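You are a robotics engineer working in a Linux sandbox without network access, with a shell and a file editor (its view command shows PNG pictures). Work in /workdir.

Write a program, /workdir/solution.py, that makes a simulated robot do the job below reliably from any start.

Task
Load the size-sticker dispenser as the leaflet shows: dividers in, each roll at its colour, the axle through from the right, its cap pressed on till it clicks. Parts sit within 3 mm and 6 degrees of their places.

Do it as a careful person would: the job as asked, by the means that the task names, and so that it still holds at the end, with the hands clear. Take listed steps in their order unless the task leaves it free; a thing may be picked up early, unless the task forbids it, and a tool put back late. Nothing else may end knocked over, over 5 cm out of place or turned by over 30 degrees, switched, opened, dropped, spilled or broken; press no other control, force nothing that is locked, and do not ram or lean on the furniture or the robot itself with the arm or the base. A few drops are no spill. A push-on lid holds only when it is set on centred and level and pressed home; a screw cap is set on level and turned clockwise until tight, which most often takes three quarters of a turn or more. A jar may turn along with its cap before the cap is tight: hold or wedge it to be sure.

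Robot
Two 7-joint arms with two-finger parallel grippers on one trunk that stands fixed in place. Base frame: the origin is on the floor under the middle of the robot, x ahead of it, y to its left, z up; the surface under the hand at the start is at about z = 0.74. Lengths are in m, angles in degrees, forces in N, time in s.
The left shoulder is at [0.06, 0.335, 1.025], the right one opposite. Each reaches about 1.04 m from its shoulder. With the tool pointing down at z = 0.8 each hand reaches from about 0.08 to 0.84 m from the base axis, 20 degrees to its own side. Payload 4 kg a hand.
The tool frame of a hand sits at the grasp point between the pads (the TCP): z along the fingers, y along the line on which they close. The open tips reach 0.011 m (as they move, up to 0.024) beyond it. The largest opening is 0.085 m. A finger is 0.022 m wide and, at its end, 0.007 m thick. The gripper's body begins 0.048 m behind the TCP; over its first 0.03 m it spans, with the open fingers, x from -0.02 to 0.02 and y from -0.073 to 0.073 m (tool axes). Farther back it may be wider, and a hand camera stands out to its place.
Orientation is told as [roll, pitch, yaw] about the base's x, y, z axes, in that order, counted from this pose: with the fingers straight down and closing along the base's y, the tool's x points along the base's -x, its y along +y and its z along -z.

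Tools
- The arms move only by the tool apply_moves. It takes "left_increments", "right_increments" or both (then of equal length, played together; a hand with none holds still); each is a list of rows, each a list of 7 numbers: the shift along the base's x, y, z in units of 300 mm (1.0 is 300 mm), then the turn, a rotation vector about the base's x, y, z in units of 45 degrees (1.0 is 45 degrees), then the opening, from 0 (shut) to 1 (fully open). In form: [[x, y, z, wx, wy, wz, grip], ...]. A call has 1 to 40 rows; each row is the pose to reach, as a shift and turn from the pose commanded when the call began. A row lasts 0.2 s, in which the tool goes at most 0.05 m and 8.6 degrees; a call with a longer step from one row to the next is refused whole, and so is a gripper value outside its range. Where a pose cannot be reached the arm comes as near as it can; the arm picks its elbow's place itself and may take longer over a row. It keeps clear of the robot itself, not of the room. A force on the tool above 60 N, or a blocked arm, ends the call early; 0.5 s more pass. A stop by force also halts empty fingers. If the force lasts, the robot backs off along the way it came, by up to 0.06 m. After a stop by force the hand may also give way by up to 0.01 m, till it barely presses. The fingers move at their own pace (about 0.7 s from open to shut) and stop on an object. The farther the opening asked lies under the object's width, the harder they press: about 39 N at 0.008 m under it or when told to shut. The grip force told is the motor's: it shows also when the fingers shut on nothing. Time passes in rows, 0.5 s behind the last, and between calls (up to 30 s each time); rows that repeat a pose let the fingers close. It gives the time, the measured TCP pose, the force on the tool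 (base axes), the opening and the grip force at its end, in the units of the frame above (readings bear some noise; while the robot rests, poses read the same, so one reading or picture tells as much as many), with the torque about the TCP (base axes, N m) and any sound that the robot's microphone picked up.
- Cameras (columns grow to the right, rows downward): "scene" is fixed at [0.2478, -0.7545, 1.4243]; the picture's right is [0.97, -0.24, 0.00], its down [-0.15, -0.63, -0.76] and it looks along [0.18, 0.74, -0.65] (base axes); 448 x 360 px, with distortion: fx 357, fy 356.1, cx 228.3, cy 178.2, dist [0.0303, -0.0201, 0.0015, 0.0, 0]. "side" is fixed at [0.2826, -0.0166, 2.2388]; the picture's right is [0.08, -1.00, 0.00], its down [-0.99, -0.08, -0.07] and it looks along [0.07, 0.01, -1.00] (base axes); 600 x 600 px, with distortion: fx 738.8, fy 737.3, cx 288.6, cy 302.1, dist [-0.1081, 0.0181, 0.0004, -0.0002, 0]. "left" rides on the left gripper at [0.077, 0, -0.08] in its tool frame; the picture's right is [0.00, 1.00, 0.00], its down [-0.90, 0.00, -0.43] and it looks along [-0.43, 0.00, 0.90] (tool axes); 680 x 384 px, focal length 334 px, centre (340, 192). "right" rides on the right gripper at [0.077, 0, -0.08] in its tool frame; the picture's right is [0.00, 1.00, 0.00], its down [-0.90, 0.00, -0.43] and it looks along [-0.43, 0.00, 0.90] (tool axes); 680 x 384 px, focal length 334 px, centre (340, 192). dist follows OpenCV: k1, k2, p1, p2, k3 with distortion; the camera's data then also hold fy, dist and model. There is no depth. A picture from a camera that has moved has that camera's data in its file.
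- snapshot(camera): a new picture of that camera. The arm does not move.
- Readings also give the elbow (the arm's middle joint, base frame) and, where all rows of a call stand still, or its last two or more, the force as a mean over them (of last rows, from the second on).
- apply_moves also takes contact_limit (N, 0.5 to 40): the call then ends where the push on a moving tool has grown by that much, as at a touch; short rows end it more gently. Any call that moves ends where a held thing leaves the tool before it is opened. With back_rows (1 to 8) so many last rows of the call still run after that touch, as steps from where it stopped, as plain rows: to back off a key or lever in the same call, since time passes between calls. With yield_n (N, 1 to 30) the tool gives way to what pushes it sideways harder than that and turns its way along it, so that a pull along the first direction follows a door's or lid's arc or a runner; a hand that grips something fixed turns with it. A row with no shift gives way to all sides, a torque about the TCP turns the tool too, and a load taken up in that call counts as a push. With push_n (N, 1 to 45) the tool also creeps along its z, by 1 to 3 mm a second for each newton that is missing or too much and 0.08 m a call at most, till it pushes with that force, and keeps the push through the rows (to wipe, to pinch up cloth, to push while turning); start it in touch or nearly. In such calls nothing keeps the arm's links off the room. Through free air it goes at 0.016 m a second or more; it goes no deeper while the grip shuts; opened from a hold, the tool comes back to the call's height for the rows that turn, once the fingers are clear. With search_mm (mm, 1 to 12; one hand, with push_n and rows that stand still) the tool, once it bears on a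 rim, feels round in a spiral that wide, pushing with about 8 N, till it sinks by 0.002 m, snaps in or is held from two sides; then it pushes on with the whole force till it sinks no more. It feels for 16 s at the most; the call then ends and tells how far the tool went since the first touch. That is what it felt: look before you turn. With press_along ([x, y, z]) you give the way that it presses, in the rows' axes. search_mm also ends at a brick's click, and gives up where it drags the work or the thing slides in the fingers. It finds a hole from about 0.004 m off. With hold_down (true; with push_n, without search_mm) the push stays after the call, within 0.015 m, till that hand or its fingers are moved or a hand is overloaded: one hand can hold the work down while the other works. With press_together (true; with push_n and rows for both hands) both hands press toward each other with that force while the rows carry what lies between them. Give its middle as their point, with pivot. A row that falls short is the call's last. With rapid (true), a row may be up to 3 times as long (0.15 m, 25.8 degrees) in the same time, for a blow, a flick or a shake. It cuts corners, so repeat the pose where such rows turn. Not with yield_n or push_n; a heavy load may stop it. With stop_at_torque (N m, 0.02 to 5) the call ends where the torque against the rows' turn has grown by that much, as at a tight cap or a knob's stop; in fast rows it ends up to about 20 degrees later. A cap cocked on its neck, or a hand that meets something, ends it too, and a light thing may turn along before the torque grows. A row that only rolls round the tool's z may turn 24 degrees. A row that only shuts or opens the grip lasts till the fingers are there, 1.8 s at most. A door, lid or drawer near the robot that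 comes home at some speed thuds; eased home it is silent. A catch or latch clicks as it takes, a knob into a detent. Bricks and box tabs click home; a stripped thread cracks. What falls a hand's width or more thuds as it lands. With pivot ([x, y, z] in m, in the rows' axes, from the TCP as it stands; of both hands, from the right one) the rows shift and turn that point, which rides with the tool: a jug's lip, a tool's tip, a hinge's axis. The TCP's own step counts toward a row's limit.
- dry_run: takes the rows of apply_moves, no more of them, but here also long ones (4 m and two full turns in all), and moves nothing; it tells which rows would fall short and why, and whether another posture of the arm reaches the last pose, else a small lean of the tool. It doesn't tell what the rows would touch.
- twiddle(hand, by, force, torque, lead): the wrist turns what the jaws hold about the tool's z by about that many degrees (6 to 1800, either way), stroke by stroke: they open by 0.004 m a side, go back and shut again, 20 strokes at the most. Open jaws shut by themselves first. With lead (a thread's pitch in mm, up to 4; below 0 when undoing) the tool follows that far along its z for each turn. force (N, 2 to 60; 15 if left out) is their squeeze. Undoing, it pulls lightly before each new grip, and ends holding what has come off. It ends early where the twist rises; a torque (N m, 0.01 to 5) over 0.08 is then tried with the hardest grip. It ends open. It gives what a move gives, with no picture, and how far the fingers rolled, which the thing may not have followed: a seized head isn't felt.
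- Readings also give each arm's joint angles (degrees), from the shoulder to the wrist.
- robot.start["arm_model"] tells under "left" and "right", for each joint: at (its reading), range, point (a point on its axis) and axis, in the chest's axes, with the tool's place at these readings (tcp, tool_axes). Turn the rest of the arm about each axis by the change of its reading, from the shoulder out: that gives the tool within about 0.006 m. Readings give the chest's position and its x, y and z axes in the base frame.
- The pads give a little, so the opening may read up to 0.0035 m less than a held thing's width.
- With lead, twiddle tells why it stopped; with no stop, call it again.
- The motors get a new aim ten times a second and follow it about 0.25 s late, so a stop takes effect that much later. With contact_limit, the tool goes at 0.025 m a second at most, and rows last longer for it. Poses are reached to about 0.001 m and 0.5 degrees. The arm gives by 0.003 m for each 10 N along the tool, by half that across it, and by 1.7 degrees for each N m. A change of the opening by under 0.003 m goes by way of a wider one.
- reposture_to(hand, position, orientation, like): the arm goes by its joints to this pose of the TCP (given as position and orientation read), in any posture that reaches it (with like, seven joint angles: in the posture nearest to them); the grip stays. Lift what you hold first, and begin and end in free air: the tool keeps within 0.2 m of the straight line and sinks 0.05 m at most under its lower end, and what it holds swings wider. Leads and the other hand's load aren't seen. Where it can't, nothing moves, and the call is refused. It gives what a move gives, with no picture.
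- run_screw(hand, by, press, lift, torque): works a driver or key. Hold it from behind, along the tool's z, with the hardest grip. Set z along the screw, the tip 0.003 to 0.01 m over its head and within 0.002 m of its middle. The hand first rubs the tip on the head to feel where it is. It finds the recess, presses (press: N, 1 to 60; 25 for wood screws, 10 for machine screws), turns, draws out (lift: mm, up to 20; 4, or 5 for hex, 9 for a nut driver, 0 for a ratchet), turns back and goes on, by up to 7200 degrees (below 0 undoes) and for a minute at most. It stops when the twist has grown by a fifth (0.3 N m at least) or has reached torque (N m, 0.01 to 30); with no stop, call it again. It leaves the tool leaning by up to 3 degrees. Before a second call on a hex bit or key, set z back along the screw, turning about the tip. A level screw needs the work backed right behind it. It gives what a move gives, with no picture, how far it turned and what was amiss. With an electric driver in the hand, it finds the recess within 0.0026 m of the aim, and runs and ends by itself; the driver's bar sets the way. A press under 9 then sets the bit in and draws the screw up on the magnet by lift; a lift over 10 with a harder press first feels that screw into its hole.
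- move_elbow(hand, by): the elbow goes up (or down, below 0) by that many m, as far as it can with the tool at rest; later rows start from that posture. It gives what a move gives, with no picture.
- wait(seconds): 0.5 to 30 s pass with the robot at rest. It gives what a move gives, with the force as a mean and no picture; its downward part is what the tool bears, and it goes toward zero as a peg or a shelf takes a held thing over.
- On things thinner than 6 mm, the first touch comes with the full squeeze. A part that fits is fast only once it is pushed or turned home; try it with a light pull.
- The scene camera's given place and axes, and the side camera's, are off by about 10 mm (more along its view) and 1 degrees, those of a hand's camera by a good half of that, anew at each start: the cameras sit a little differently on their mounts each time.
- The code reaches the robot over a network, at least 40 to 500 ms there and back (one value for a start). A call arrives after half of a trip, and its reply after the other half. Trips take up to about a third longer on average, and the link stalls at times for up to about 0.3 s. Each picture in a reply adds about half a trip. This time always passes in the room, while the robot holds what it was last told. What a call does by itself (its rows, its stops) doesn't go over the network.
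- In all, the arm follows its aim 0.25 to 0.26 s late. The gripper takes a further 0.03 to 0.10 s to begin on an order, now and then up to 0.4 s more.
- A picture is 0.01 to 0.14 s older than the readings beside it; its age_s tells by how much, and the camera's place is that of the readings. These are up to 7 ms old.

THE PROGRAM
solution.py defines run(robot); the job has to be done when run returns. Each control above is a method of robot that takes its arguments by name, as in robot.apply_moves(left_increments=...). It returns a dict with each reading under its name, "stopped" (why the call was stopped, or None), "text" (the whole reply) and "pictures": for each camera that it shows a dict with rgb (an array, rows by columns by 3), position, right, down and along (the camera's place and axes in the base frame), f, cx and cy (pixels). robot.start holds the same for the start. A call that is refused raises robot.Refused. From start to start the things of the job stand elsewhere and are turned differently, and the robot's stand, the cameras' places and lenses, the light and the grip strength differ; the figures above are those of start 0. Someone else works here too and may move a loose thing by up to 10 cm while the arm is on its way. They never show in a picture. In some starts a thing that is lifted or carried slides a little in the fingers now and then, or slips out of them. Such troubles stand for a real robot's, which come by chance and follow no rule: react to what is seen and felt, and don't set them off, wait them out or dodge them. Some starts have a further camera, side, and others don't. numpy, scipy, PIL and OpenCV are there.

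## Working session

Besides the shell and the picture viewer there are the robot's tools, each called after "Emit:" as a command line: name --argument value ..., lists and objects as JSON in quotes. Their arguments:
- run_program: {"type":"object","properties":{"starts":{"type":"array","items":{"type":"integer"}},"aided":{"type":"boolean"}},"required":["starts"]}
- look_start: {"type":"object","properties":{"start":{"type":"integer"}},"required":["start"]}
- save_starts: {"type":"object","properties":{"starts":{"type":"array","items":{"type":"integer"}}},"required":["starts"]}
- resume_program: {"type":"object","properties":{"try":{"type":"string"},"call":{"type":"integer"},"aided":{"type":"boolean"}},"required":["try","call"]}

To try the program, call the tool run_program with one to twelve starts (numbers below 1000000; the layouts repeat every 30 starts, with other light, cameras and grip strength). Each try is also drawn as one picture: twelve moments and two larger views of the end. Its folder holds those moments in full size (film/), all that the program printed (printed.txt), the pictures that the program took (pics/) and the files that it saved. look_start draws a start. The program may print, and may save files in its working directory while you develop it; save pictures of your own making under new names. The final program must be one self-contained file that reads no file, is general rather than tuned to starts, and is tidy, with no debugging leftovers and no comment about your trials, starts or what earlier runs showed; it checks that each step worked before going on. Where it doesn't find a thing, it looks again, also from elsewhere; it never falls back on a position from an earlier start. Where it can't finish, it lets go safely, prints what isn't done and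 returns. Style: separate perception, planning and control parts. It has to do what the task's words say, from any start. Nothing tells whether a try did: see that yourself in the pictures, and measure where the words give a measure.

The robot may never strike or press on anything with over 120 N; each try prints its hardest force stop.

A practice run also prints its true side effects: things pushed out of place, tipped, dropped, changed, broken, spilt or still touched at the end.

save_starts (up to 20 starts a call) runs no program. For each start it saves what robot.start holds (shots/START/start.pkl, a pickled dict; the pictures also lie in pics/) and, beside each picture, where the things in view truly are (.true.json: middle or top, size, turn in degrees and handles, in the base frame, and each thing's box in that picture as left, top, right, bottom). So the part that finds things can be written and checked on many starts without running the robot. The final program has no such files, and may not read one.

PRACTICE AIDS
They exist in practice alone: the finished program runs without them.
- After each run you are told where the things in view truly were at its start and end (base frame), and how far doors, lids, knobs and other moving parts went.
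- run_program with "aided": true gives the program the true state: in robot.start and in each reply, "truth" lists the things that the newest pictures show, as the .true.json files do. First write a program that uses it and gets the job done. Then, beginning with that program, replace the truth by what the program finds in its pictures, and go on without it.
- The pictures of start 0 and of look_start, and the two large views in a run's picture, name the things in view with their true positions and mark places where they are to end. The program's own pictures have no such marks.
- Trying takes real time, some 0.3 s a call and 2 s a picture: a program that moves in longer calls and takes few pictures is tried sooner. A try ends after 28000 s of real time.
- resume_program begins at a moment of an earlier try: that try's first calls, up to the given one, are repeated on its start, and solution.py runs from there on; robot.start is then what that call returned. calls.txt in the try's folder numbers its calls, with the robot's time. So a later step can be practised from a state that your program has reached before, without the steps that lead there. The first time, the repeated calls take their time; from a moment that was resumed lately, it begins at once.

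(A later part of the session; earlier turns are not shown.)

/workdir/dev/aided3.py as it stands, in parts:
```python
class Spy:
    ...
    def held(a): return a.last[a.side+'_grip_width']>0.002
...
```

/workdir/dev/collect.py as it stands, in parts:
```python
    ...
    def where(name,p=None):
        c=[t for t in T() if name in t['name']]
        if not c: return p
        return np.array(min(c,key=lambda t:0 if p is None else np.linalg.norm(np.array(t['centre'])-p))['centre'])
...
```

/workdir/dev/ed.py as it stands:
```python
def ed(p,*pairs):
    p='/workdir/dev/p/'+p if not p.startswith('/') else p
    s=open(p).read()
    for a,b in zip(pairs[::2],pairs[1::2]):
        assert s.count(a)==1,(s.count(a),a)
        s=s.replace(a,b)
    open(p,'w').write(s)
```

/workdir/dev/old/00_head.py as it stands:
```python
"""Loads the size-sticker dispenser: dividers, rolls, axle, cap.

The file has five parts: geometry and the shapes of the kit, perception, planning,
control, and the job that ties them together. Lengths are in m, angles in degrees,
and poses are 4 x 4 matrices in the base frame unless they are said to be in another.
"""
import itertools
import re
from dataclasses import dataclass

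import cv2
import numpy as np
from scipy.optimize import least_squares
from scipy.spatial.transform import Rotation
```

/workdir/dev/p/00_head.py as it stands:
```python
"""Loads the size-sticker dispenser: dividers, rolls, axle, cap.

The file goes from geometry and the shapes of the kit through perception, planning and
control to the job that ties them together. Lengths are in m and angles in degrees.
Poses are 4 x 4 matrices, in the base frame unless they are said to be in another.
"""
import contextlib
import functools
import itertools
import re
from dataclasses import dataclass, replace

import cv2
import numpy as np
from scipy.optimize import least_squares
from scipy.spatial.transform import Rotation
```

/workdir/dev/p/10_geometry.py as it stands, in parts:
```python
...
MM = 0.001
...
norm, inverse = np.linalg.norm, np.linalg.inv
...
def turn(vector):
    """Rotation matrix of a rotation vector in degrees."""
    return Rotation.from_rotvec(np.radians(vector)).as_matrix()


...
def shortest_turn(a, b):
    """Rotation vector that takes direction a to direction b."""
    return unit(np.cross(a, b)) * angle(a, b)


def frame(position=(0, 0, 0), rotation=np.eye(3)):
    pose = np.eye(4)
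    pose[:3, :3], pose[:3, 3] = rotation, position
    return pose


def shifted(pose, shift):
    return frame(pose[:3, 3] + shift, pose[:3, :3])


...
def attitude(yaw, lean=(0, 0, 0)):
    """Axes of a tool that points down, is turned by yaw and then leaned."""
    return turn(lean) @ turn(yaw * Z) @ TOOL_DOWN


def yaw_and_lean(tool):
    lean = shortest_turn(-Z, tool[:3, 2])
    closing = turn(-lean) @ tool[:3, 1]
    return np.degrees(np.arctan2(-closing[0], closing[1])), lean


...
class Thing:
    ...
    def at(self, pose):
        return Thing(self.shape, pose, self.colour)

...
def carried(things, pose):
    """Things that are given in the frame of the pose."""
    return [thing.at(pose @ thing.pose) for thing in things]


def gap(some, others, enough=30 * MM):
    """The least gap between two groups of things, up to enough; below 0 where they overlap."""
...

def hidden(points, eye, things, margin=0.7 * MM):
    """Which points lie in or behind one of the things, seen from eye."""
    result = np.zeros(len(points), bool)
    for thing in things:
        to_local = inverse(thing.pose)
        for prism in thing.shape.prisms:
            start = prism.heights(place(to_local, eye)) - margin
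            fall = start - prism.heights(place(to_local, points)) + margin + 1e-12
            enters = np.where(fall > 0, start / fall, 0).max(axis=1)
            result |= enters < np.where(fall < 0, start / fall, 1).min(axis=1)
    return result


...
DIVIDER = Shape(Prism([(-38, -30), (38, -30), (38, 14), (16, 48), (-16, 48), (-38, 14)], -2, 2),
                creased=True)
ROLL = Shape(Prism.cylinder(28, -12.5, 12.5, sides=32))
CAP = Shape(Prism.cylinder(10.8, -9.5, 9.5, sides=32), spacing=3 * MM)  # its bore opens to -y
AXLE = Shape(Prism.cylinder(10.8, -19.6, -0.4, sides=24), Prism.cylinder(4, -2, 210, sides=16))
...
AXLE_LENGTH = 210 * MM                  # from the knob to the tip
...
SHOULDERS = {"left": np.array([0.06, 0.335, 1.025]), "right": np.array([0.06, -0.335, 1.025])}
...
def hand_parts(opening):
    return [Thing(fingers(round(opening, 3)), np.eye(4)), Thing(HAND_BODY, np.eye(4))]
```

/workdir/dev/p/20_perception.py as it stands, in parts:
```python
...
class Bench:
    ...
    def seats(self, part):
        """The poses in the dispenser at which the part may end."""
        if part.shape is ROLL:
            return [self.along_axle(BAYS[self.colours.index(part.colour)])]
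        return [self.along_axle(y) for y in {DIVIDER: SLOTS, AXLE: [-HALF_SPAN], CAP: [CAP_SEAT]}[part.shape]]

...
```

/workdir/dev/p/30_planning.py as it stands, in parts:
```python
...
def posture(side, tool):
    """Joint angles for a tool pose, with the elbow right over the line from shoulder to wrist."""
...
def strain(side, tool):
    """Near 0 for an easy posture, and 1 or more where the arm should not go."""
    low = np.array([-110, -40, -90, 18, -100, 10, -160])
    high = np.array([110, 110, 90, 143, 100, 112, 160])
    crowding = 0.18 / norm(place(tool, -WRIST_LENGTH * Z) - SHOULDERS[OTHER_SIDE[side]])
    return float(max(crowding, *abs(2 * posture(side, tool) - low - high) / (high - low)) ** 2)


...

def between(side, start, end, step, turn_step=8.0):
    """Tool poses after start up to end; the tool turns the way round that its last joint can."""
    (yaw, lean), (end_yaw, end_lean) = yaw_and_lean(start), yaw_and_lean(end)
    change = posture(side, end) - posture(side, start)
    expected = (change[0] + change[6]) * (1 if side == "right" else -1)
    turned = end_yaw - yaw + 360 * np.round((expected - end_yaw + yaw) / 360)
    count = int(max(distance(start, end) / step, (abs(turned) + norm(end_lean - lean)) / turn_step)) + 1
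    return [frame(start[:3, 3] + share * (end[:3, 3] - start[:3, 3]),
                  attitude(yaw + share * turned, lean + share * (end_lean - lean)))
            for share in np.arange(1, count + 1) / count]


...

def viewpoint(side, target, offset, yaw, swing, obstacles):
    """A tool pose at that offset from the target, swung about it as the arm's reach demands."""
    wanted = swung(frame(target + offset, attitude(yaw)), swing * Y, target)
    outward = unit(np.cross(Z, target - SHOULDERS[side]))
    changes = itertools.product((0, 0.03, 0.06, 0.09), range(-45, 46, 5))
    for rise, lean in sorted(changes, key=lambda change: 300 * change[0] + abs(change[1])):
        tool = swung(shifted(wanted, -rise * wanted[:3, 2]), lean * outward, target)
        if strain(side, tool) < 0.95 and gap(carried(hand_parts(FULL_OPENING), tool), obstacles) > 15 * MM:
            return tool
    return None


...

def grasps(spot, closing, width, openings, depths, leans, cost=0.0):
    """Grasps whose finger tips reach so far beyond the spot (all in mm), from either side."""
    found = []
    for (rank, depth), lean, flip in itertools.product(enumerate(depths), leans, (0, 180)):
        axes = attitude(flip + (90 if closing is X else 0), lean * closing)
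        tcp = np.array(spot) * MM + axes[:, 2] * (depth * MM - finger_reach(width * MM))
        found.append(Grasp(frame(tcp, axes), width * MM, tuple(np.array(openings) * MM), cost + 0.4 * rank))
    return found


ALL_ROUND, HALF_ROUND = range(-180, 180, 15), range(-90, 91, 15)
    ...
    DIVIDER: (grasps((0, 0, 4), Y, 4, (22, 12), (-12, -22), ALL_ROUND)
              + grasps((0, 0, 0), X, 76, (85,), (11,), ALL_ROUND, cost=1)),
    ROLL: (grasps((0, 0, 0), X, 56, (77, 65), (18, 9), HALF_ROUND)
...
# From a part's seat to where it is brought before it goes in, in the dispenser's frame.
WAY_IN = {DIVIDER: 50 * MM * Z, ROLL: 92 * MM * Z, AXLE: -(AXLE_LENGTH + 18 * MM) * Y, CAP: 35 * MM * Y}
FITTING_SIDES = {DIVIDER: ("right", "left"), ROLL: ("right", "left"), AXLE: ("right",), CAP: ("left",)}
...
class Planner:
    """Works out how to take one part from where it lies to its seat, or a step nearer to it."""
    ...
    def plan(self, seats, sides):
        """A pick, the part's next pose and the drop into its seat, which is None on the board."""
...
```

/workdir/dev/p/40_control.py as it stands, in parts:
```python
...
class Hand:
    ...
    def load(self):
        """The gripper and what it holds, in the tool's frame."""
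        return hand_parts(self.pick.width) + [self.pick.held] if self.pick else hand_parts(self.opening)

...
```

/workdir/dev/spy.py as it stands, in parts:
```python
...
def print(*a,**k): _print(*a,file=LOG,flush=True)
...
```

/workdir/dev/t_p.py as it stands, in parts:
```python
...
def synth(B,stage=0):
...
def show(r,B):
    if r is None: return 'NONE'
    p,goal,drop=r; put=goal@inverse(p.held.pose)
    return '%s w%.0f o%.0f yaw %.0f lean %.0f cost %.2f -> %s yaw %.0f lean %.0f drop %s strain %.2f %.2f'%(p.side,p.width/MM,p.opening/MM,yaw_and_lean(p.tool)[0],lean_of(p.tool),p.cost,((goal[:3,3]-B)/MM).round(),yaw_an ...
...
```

View /workdir/tmp/a.png

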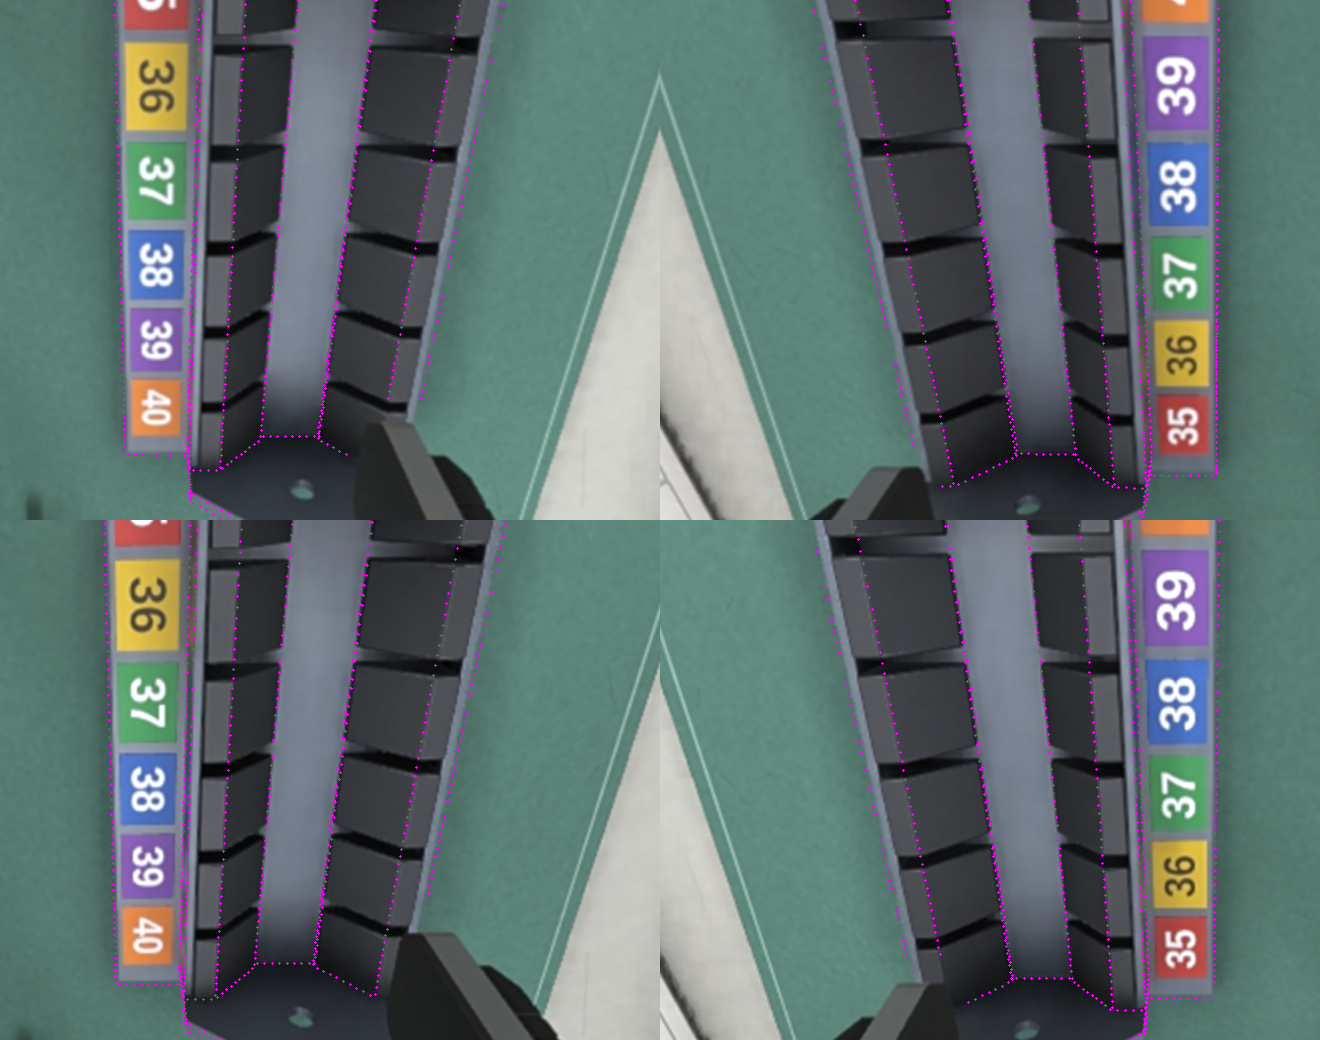

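```bash
cd /workdir; python3 - <<'E'
import glob,json,numpy as np
for f in sorted(glob.glob('runs/00[3-9]_start*/pics/*_right.json')+glob.glob('runs/00[3-9]_start*/pics/*_left.json')):
    d=json.load(open(f))
    a=d.get('along') or d.get('camera',{}).get('along')
    if a and a[0]>0.3: print(f,np.round(d.get('position'),2),np.round(a,2))
E
```

```text
runs/003_start5/pics/000_left.json [0.34 0.19 1.18] [ 0.43  0.   -0.9 ]
runs/003_start5/pics/000_right.json [ 0.37 -0.09  1.13] [ 0.43  0.   -0.9 ]
runs/003_start5/pics/003_right.json [ 0.51 -0.09  1.07] [ 0.77  0.   -0.64]
runs/003_start5/pics/006_right.json [ 0.59 -0.19  1.01] [ 0.77  0.   -0.64]
runs/003_start5/pics/008_right.json [0.59 0.01 1.01] [ 0.77  0.   -0.64]
runs/003_start5/pics/011_right.json [ 0.39 -0.16  0.95] [ 0.43 -0.   -0.9 ]
runs/003_start5/pics/016_right.json [ 0.33 -0.16  0.9 ] [ 0.77 -0.   -0.64]
runs/003_start5/pics/033_right.json [ 0.25 -0.49  0.88] [ 0.66 -0.12 -0.74]
runs/003_start5/pics/035_right.json [ 0.25 -0.4   0.88] [ 0.65 -0.12 -0.75]
runs/003_start5/pics/038_right.json [ 0.44 -0.5   0.92] [ 0.44 -0.12 -0.89]
runs/003_start5/pics/040_right.json [ 0.44 -0.6   0.91] [ 0.48  0.21 -0.85]
runs/003_start5/pics/044_left.json [0.3  0.12 0.97] [ 0.43  0.   -0.9 ]
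runs/004_start5/pics/000_left.json [0.34 0.19 1.18] [ 0.43  0.   -0.9 ]
runs/004_start5/pics/000_right.json [ 0.37 -0.09  1.13] [ 0.43  0.   -0.9 ]
runs/005_start5/pics/000_left.json [0.34 0.19 1.18] [ 0.43  0.   -0.9 ]
runs/005_start5/pics/000_right.json [ 0.37 -0.09  1.13] [ 0.43  0.   -0.9 ]
runs/006_start5/pics/000_left.json [0.34 0.19 1.18] [ 0.43  0.   -0.9 ]
runs/006_start5/pics/000_right.json [ 0.37 -0.09  1.13] [ 0.43  0.   -0.9 ]
runs/007_start5/pics/000_left.json [0.34 0.19 1.18] [ 0.43  0.   -0.9 ]
runs/007_start5/pics/000_right.json [ 0.37 -0.09  1.13] [ 0.43  0.   -0.9 ]
runs/008_start7/pics/000_left.json [0.42 0.21 1.11] [ 0.43 -0.   -0.9 ]
runs/008_start7/pics/000_right.json [ 0.44 -0.16  1.08] [ 0.43  0.   -0.9 ]
runs/009_start5/pics/000_left.json [0.34 0.19 1.18] [ 0.43  0.   -0.9 ]
runs/009_start5/pics/000_right.json [ 0.37 -0.09  1.13] [ 0.43  0.   -0.9 ]
```

```bash
cd /workdir; python3 - <<'E'
import cv2,numpy as np
a=[cv2.imread('runs/003_start5/pics/%s_right.png'%n) for n in ('003','006','008')]
big=cv2.resize(a[0],None,fx=2,fy=2,interpolation=cv2.INTER_CUBIC)
cv2.imwrite('tmp/a.png',np.vstack([big,np.hstack(a[1:])]))
E
```

```text
(no output)
```

View /workdir/tmp/a.png

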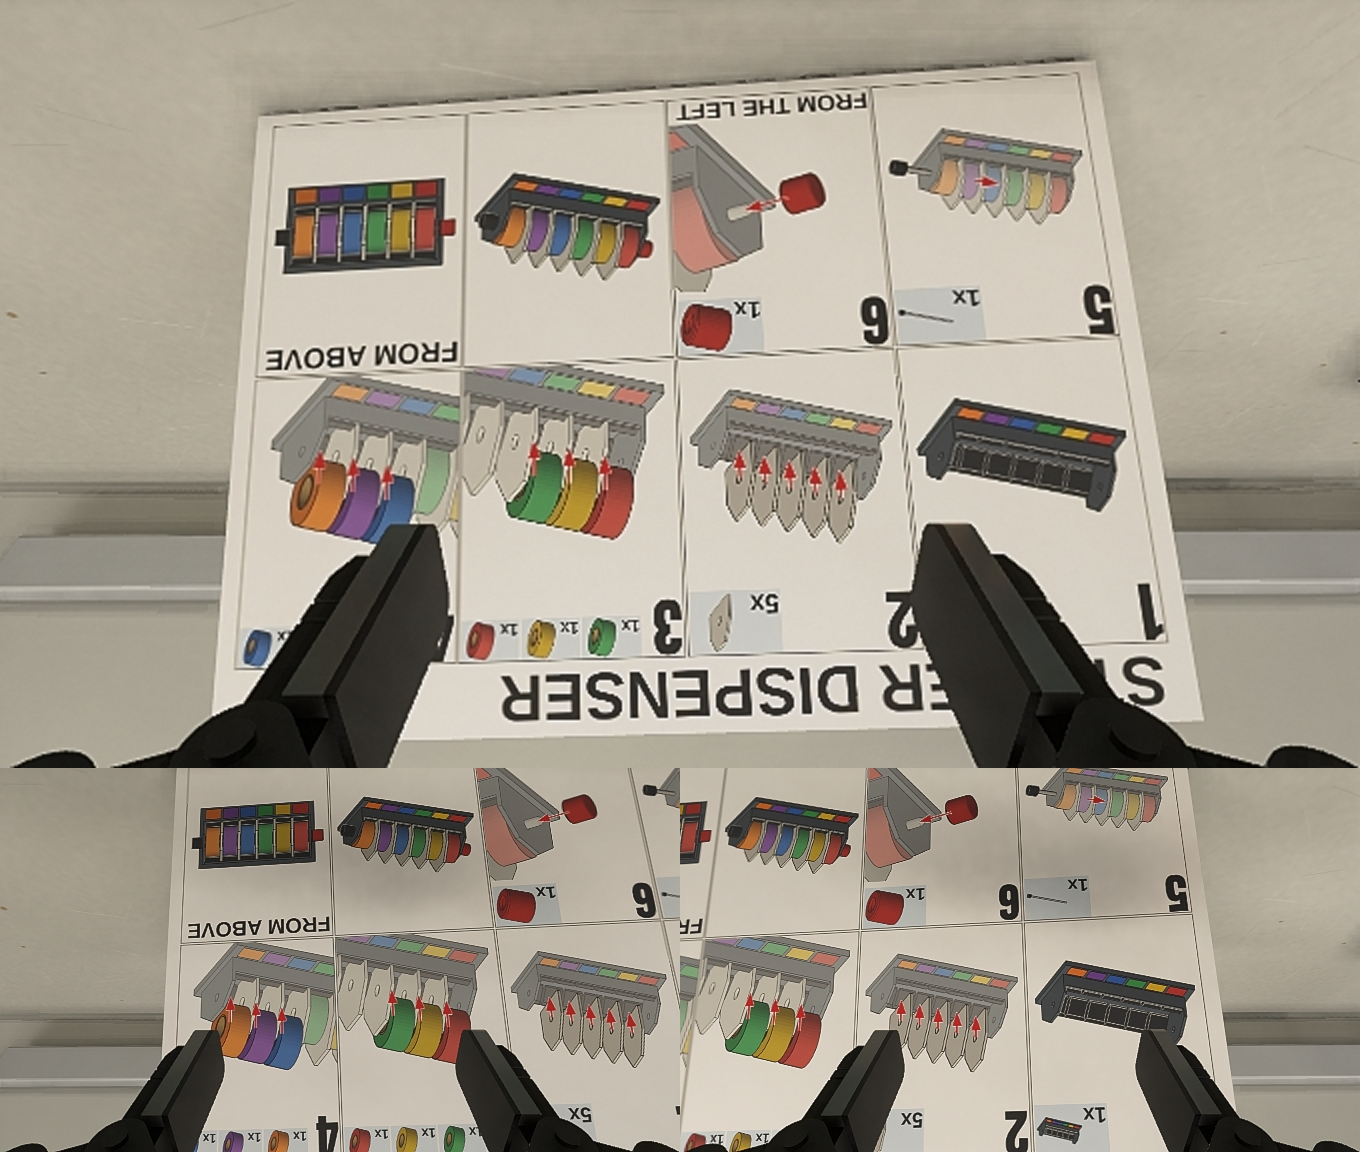

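```bash
cd /workdir/dev; rm -rf old/p027; cp -r p old/p027; cat > t1.py <<'E'
from ed import ed
ed('00_head.py','import contextlib\n','import collections\nimport contextlib\n','from scipy.optimize import least_squares\n','from scipy.ndimage import grey_dilation\nfrom scipy.optimize import least_squares\nfrom scipy.sparse import coo_matrix, csgraph\n')
ed('10_geometry.py','''def hidden(points, eye, things''','''def relief(things, spots, margin):
    """The height of the things over each spot (x, y), with a margin all round them."""
    heights = np.full(spots.shape[:-1], -10.0)
    for thing in things:
        for prism, (low, high) in zip(thing.shape.prisms, thing.bounds):
            near = ((spots > low[:2] - margin) & (spots < high[:2] + margin)).all(axis=-1)
            normals = prism.normals @ thing.pose[:3, :3].T + 1e-9
            offsets = prism.offsets + normals @ thing.pose[:3, 3] + margin
            limits = (offsets - spots[near] @ normals[:, :2].T) / normals[:, 2]
            top, bottom = limits[:, normals[:, 2] > 0].min(axis=1), limits[:, normals[:, 2] < 0].max(axis=1)
            heights[near] = np.maximum(heights[near], np.where(top > bottom, top, -10))
    return heights


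def hidden(points, eye, things''')
s=open('p/30_planning.py').read()
a=s.index('def between('); b=s.index('def viewpoint(')
s=s[:a]+'''def between(side, start, end, step, turn_step=8.0, corners=()):
    """Tool poses after start up to end; the tool turns the way round that its last joint can."""
    (yaw, lean), (end_yaw, end_lean) = yaw_and_lean(start), yaw_and_lean(end)
    change = posture(side, end) - posture(side, start)
    expected = (change[0] + change[6]) * (1 if side == "right" else -1)
    turned = end_yaw - yaw + 360 * np.round((expected - end_yaw + yaw) / 360)
    line = np.array([start[:3, 3], *corners, end[:3, 3]])
    lengths = np.cumsum(norm(np.diff(line, axis=0, prepend=line[:1]), axis=1) + 1e-9)
    count = int(max(lengths[-1] / step, (abs(turned) + norm(end_lean - lean)) / turn_step)) + 1
    return [frame([np.interp(share * lengths[-1], lengths, values) for values in line.T],
                  attitude(yaw + share * turned, lean + share * (end_lean - lean)))
            for share in np.arange(1, count + 1) / count]


def low_way(load, start, end, obstacles, cell=6 * MM):
    """The corners of a way that leads round things rather than over them.

    A part that slips out then has only a short fall, and stays where it can be picked up.
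    """
    ends = np.array([start[:3, 3], end[:3, 3]])
    (x, y), (x_end, y_end) = ends[:, :2].min(axis=0) - 0.25, ends[:, :2].max(axis=0) + 0.25
    spots = np.moveaxis(np.mgrid[x:x_end:cell, y:y_end:cell], 0, -1)
    around = np.moveaxis(np.mgrid[-20:21, -20:21], 0, -1) * cell
    underside = relief(carried(load, frame(rotation=-end[:3, :3])), around, cell / 2)
    levels = grey_dilation(relief(obstacles, spots, 15 * MM), structure=underside, mode="constant", cval=10)
    costs = 1 + ((levels - levels.min()).ravel() / (12 * MM)) ** 2
    nodes = np.arange(levels.size).reshape(levels.shape)
    links = [(nodes[1:], nodes[:-1]), (nodes[:, 1:], nodes[:, :-1]),
             (nodes[1:, 1:], nodes[:-1, :-1]), (nodes[1:, :-1], nodes[:-1, 1:])]
    these, those = (np.concatenate([link[i].ravel() for link in links]) for i in (0, 1))
    spots = spots.reshape(-1, 2)
    weights = (costs[these] + costs[those]) * norm(spots[these] - spots[those], axis=1)
    first, last = (np.argmin(norm(spots - point[:2], axis=1)) for point in ends)
    onward = csgraph.dijkstra(coo_matrix((weights, (these, those)), shape=(len(spots),) * 2),
                              directed=False, indices=last, return_predecessors=True)[1]
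    way = [first]
    while way[-1] != last:
        way.append(onward[way[-1]])
    corners = cv2.approxPolyDP(spots[way].astype(np.float32), cell / 2, closed=False)[1:-1, 0]
    return np.c_[corners, np.full(len(corners), ends[0, 2])]


def route(side, load, start, end, obstacles, corners=(), margin=12 * MM):
    """Tool poses up from start, across no higher than the load needs, and down to end; or None."""
    poses = [start] + between(side, start, end, 15 * MM, turn_step=5, corners=corners)
    levels = min(start[2, 3], end[2, 3]) + np.arange(0, 0.3, 0.008)

    def at_level(pose, level):
        return shifted(pose, (level - pose[2, 3]) * Z)

    heights = [next((level for level in levels
                     if gap(carried(load, at_level(pose, level)), obstacles, margin) >= margin), None)
               for pose in poses]
    if None in heights:
        return None
    heights[0], heights[-1] = max(heights[0], start[2, 3]), max(heights[-1], end[2, 3])
    heights = np.minimum(np.maximum.accumulate(heights), np.maximum.accumulate(heights[::-1])[::-1])
    heights = np.maximum(np.r_[heights[0], heights[:-1]], np.r_[heights[1:], heights[-1]]).clip(heights)
    path = [at_level(pose, level) for pose, level in zip(poses, heights)]
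    if max(strain(side, pose) for pose in path) > max(1.2, strain(side, start) + 0.1):
        return None
    bends = norm(np.diff([pose[:3, 3] for pose in path], 2, axis=0), axis=1) > 1e-6
    return list(itertools.compress(path, [True, *bends, True])) + [end]


'''+s[b:]
open('p/30_planning.py','w').write(s)
ed('30_planning.py',
'''def grasps(spot, closing, width, openings, depths, leans, cost=0.0):''','''def grasps(spot, closing, width, openings, depths, leans, cost=0.0):''',
'''        axes = attitude(flip + (90 if closing is X else 0), lean * closing)
''','''        axes = turn(lean * closing) @ turn(shortest_turn(Y, closing)) @ attitude(flip)
''',
'''              + grasps((0, 0, 0), X, 76, (85,), (11,), ALL_ROUND, cost=1)),''',
'''              + grasps((0, 0, 0), X, 76, (85,), (11, 4), ALL_ROUND, cost=1)
              + grasps((0, 0, -16), X, 76, (85,), (11, 4), ALL_ROUND, cost=1.3)
              + grasps((0, 0, 9), Z, 78, (85,), (11, 4), ALL_ROUND, cost=1.5)),''',
'''WAY_IN = {DIVIDER: 50 * MM * Z, ROLL: 92 * MM * Z, AXLE: -(AXLE_LENGTH + 18 * MM) * Y, CAP: 35 * MM * Y}''',
'''WAY_IN = {DIVIDER: 35 * MM * Z, ROLL: 95 * MM * X + 33 * MM * Z,
          AXLE: -(AXLE_LENGTH + 18 * MM) * Y, CAP: 35 * MM * Y}''')
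E
python3 t1.py; cat > t.py <<'E'
from t_p import *
B=np.array([.44,-.16,.749]); b=synth(B); side='right'
order=['divider %d'%(k+1) for k in range(5)]+[c+' roll' for c in 'green red yellow orange purple blue'.split()]+['axle','cap']
ims=[]
for k,n in enumerate(order):
    seat=b.seats(b.kit[n])[k if k<5 else 0]; t=time.time(); pl=Planner(b,n)
    r=pl.plan([seat],{s:0.3*(s!=side) for s in SHOULDERS}); print('  ',n,show(r,B),'%.1fs'%(time.time()-t))
    p,goal,drop=r; load=hand_parts(p.width)+[p.held]; st=shifted(p.tool,22*MM*Z); en=shifted(goal@inverse(p.held.pose),WAY_IN[p.held.shape]); t=time.time()
    c=low_way(load,st,en,pl.obstacles); t1=time.time(); path=route(p.side,load,st,en,pl.obstacles,c)
    print('      %.2f %.2f'%(t1-t,time.time()-t1),[(*((carried([p.held],q)[0].pose[:2,3]-B[:2])/MM).round().astype(int).tolist(),round((carried([p.held],q)[0].bottom-B[2])/MM)) for q in path])
    spots=np.moveaxis(np.mgrid[0.22:-0.2:-0.002,0.44:-0.44:-0.002],0,-1)+B[:2]
    im=cv2.cvtColor(np.clip((relief(pl.obstacles,spots,0)-0.73)*2200,0,255).astype(np.uint8),cv2.COLOR_GRAY2BGR)
    pts=np.array([[(0.44-(q@p.held.pose)[1,3]+B[1])/0.002,(0.22-(q@p.held.pose)[0,3]+B[0])/0.002] for q in path]).astype(np.int32); cv2.polylines(im,[pts],False,(0,0,255),1); ims.append(im)
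    b.parts[n]=b.kit[n].at(seat); side=p.side
ims+=[ims[0]*0]*2
cv2.imwrite('/workdir/tmp/a.png',np.vstack([np.hstack(ims[i:i+3]) for i in range(0,15,3)]))
E
python3 t.py
```

```text
   divider 1 right w4 o22 yaw 180 lean 0 cost 0.21 -> [ 50. -64.  38.] yaw 180 lean 0 drop 0.0 strain 0.20 0.15 0.3s
      0.08 0.09 [(-60, 200, 38), (-58, 156, 38), (-58, 142, 38), (-102, 142, 38), (-114, 134, 38), (-165, 83, 38), (-166, 68, 38), (-166, 39, 38), (-159, 27, 38), (-77, -55, 38), (-65, -62, 38), (-51, -62, 46), (50, -64, 46), (50, -64, 43)]
   divider 2 right w4 o22 yaw 180 lean 0 cost 0.22 -> [ 50. -32.  38.] yaw 180 lean 0 drop 0.0 strain 0.23 0.14 0.3s
      0.08 0.09 [(-60, 240, 38), (-135, 240, 38), (-136, 226, 38), (-136, 122, 38), (-141, 109, 38), (-162, 88, 38), (-166, 75, 38), (-166, 45, 38), (-162, 32, 38), (-147, 30, 38), (-132, 30, 38), (-121, 21, 38), (-79, -21, 38), (-68, -30, 38), (-53, -30, 38), (-38, -31, 46), (50, -32, 46), (50, -32, 43)]
   divider 3 right w4 o22 yaw 180 lean 0 cost 0.23 -> [50.  0. 38.] yaw 180 lean 0 drop 0.0 strain 0.25 0.12 0.3s
      0.06 0.07 [(-60, 280, 38), (-134, 278, 38), (-136, 265, 38), (-136, 118, 38), (-141, 105, 38), (-162, 84, 38), (-166, 71, 38), (-166, 42, 38), (-157, 32, 38), (-113, 32, 38), (-99, 31, 38), (-78, 10, 38), (-66, 2, 38), (-52, 2, 46), (50, 0, 46), (50, 0, 43)]
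   divider 4 right w4 o22 yaw 180 lean 0 cost 0.24 -> [50. 32. 38.] yaw 180 lean 0 drop 0.0 strain 0.27 0.10 0.3s
      0.06 0.07 [(-60, 320, 38), (-134, 322, 38), (-145, 313, 38), (-219, 239, 38), (-226, 227, 38), (-226, 108, 38), (-221, 95, 38), (-169, 43, 38), (-157, 34, 38), (-54, 33, 38), (-39, 33, 46), (50, 32, 46), (50, 32, 43)]
   divider 5 right w4 o22 yaw 180 lean 0 cost 0.25 -> [50. 64. 38.] yaw 180 lean 0 drop 0.0 strain 0.29 0.08 0.3s
      0.06 0.06 [(-60, 360, 38), (13, 360, 38), (20, 353, 38), (20, 179, 38), (26, 167, 38), (26, 152, 38), (35, 141, 38), (45, 131, 38), (50, 119, 78), (50, 78, 78), (50, 64, 46), (50, 64, 43)]
   green roll right w56 o77 yaw -90 lean 0 cost 0.27 -> [50. 16. 38.] yaw -90 lean 0 drop 0.009000000000000001 strain 0.34 0.19 0.3s
      0.06 0.05 [(100, -200, 22), (121, -179, 22), (126, -166, 22), (126, -151, 22), (132, -138, 22), (142, -128, 30), (150, -116, 30), (150, 4, 30), (148, 13, 43), (145, 16, 43), (145, 16, 43)]
   red roll right w56 o77 yaw -90 lean 0 cost 0.22 -> [50. 80. 38.] yaw -90 lean 0 drop 0.009000000000000001 strain 0.18 0.14 0.3s
      0.07 0.04 [(100, 270, 22), (56, 268, 22), (43, 263, 22), (33, 253, 22), (22, 243, 22), (12, 235, 22), (12, 176, 22), (16, 164, 22), (28, 156, 22), (38, 146, 22), (49, 136, 22), (123, 136, 22), (136, 132, 22), (146, 122, 30), (150, 109, 30), (150, 94, 30), (148, 85, 43), (145, 80, 43), (145, 80, 43)]
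   yellow roll right w56 o77 yaw -90 lean 0 cost 0.34 -> [50. 48. 38.] yaw -90 lean 0 drop 0.009000000000000001 strain 0.46 0.17 0.5s
      0.07 0.11 [(100, -340, 22), (56, -338, 22), (41, -337, 22), (21, -317, 22), (12, -305, 22), (12, -246, 22), (15, -233, 22), (36, -212, 22), (42, -200, 22), (42, -156, 22), (45, -143, 22), (57, -134, 22), (130, -134, 22), (141, -125, 30), (150, -114, 30), (150, 34, 30), (148, 43, 43), (145, 48, 43), (145, 48, 43)]
   orange roll right w56 o77 yaw -90 lean 0 cost 0.17 -> [ 50. -80.  38.] yaw -90 lean 0 drop 0.009000000000000001 strain 0.12 0.26 0.5s
      0.08 0.10 [(100, 200, 22), (120, 180, 22), (126, 168, 22), (126, 153, 22), (130, 140, 22), (140, 130, 30), (150, 120, 30), (150, 106, 30), (150, -66, 30), (148, -75, 43), (145, -80, 43), (145, -80, 43)]
   purple roll right w56 o77 yaw -90 lean 0 cost 0.31 -> [ 50. -48.  38.] yaw -90 lean 0 drop 0.009000000000000001 strain 0.40 0.24 0.4s
      0.07 0.07 [(100, -270, 22), (131, -239, 22), (138, -228, 22), (138, -141, 22), (145, -129, 30), (150, -117, 30), (150, -59, 30), (148, -51, 43), (145, -48, 43), (145, -48, 43)]
   blue roll right w56 o77 yaw -90 lean 0 cost 0.47 -> [ 50. -16.  38.] yaw -90 lean 0 drop 0.009000000000000001 strain 0.60 0.22 0.5s
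      0.08 0.09 [(100, 340, 22), (49, 287, 22), (42, 275, 22), (42, 158, 22), (46, 144, 22), (57, 136, 22), (130, 136, 22), (141, 127, 30), (150, 116, 30), (150, -2, 30), (148, -11, 43), (145, -16, 43), (145, -16, 43)]
   axle right w22 o50 yaw -90 lean 0 cost 0.39 -> [ 50. -98.  38.] yaw -90 lean 0 drop 0.0 strain 0.57 0.26 0.1s
      0.06 0.01 [(-60, -350, 29), (-45, -349, 29), (-30, -348, 27), (-18, -340, 27), (-7, -331, 27), (6, -324, 27), (50, -326, 27), (50, -326, 27)]
   cap left w22 o46 yaw 90 lean 0 cost 0.53 -> [ 50. 108.  38.] yaw 90 lean 0 drop 0.0 strain 0.27 0.14 0.3s
      0.07 0.02 [(-100, 60, 22), (-90, 70, 22), (-86, 82, 22), (-83, 95, 22), (-53, 125, 22), (-40, 128, 22), (-12, 128, 22), (1, 131, 22), (11, 141, 22), (22, 146, 22), (36, 145, 27), (50, 144, 27), (50, 144, 27)]
```

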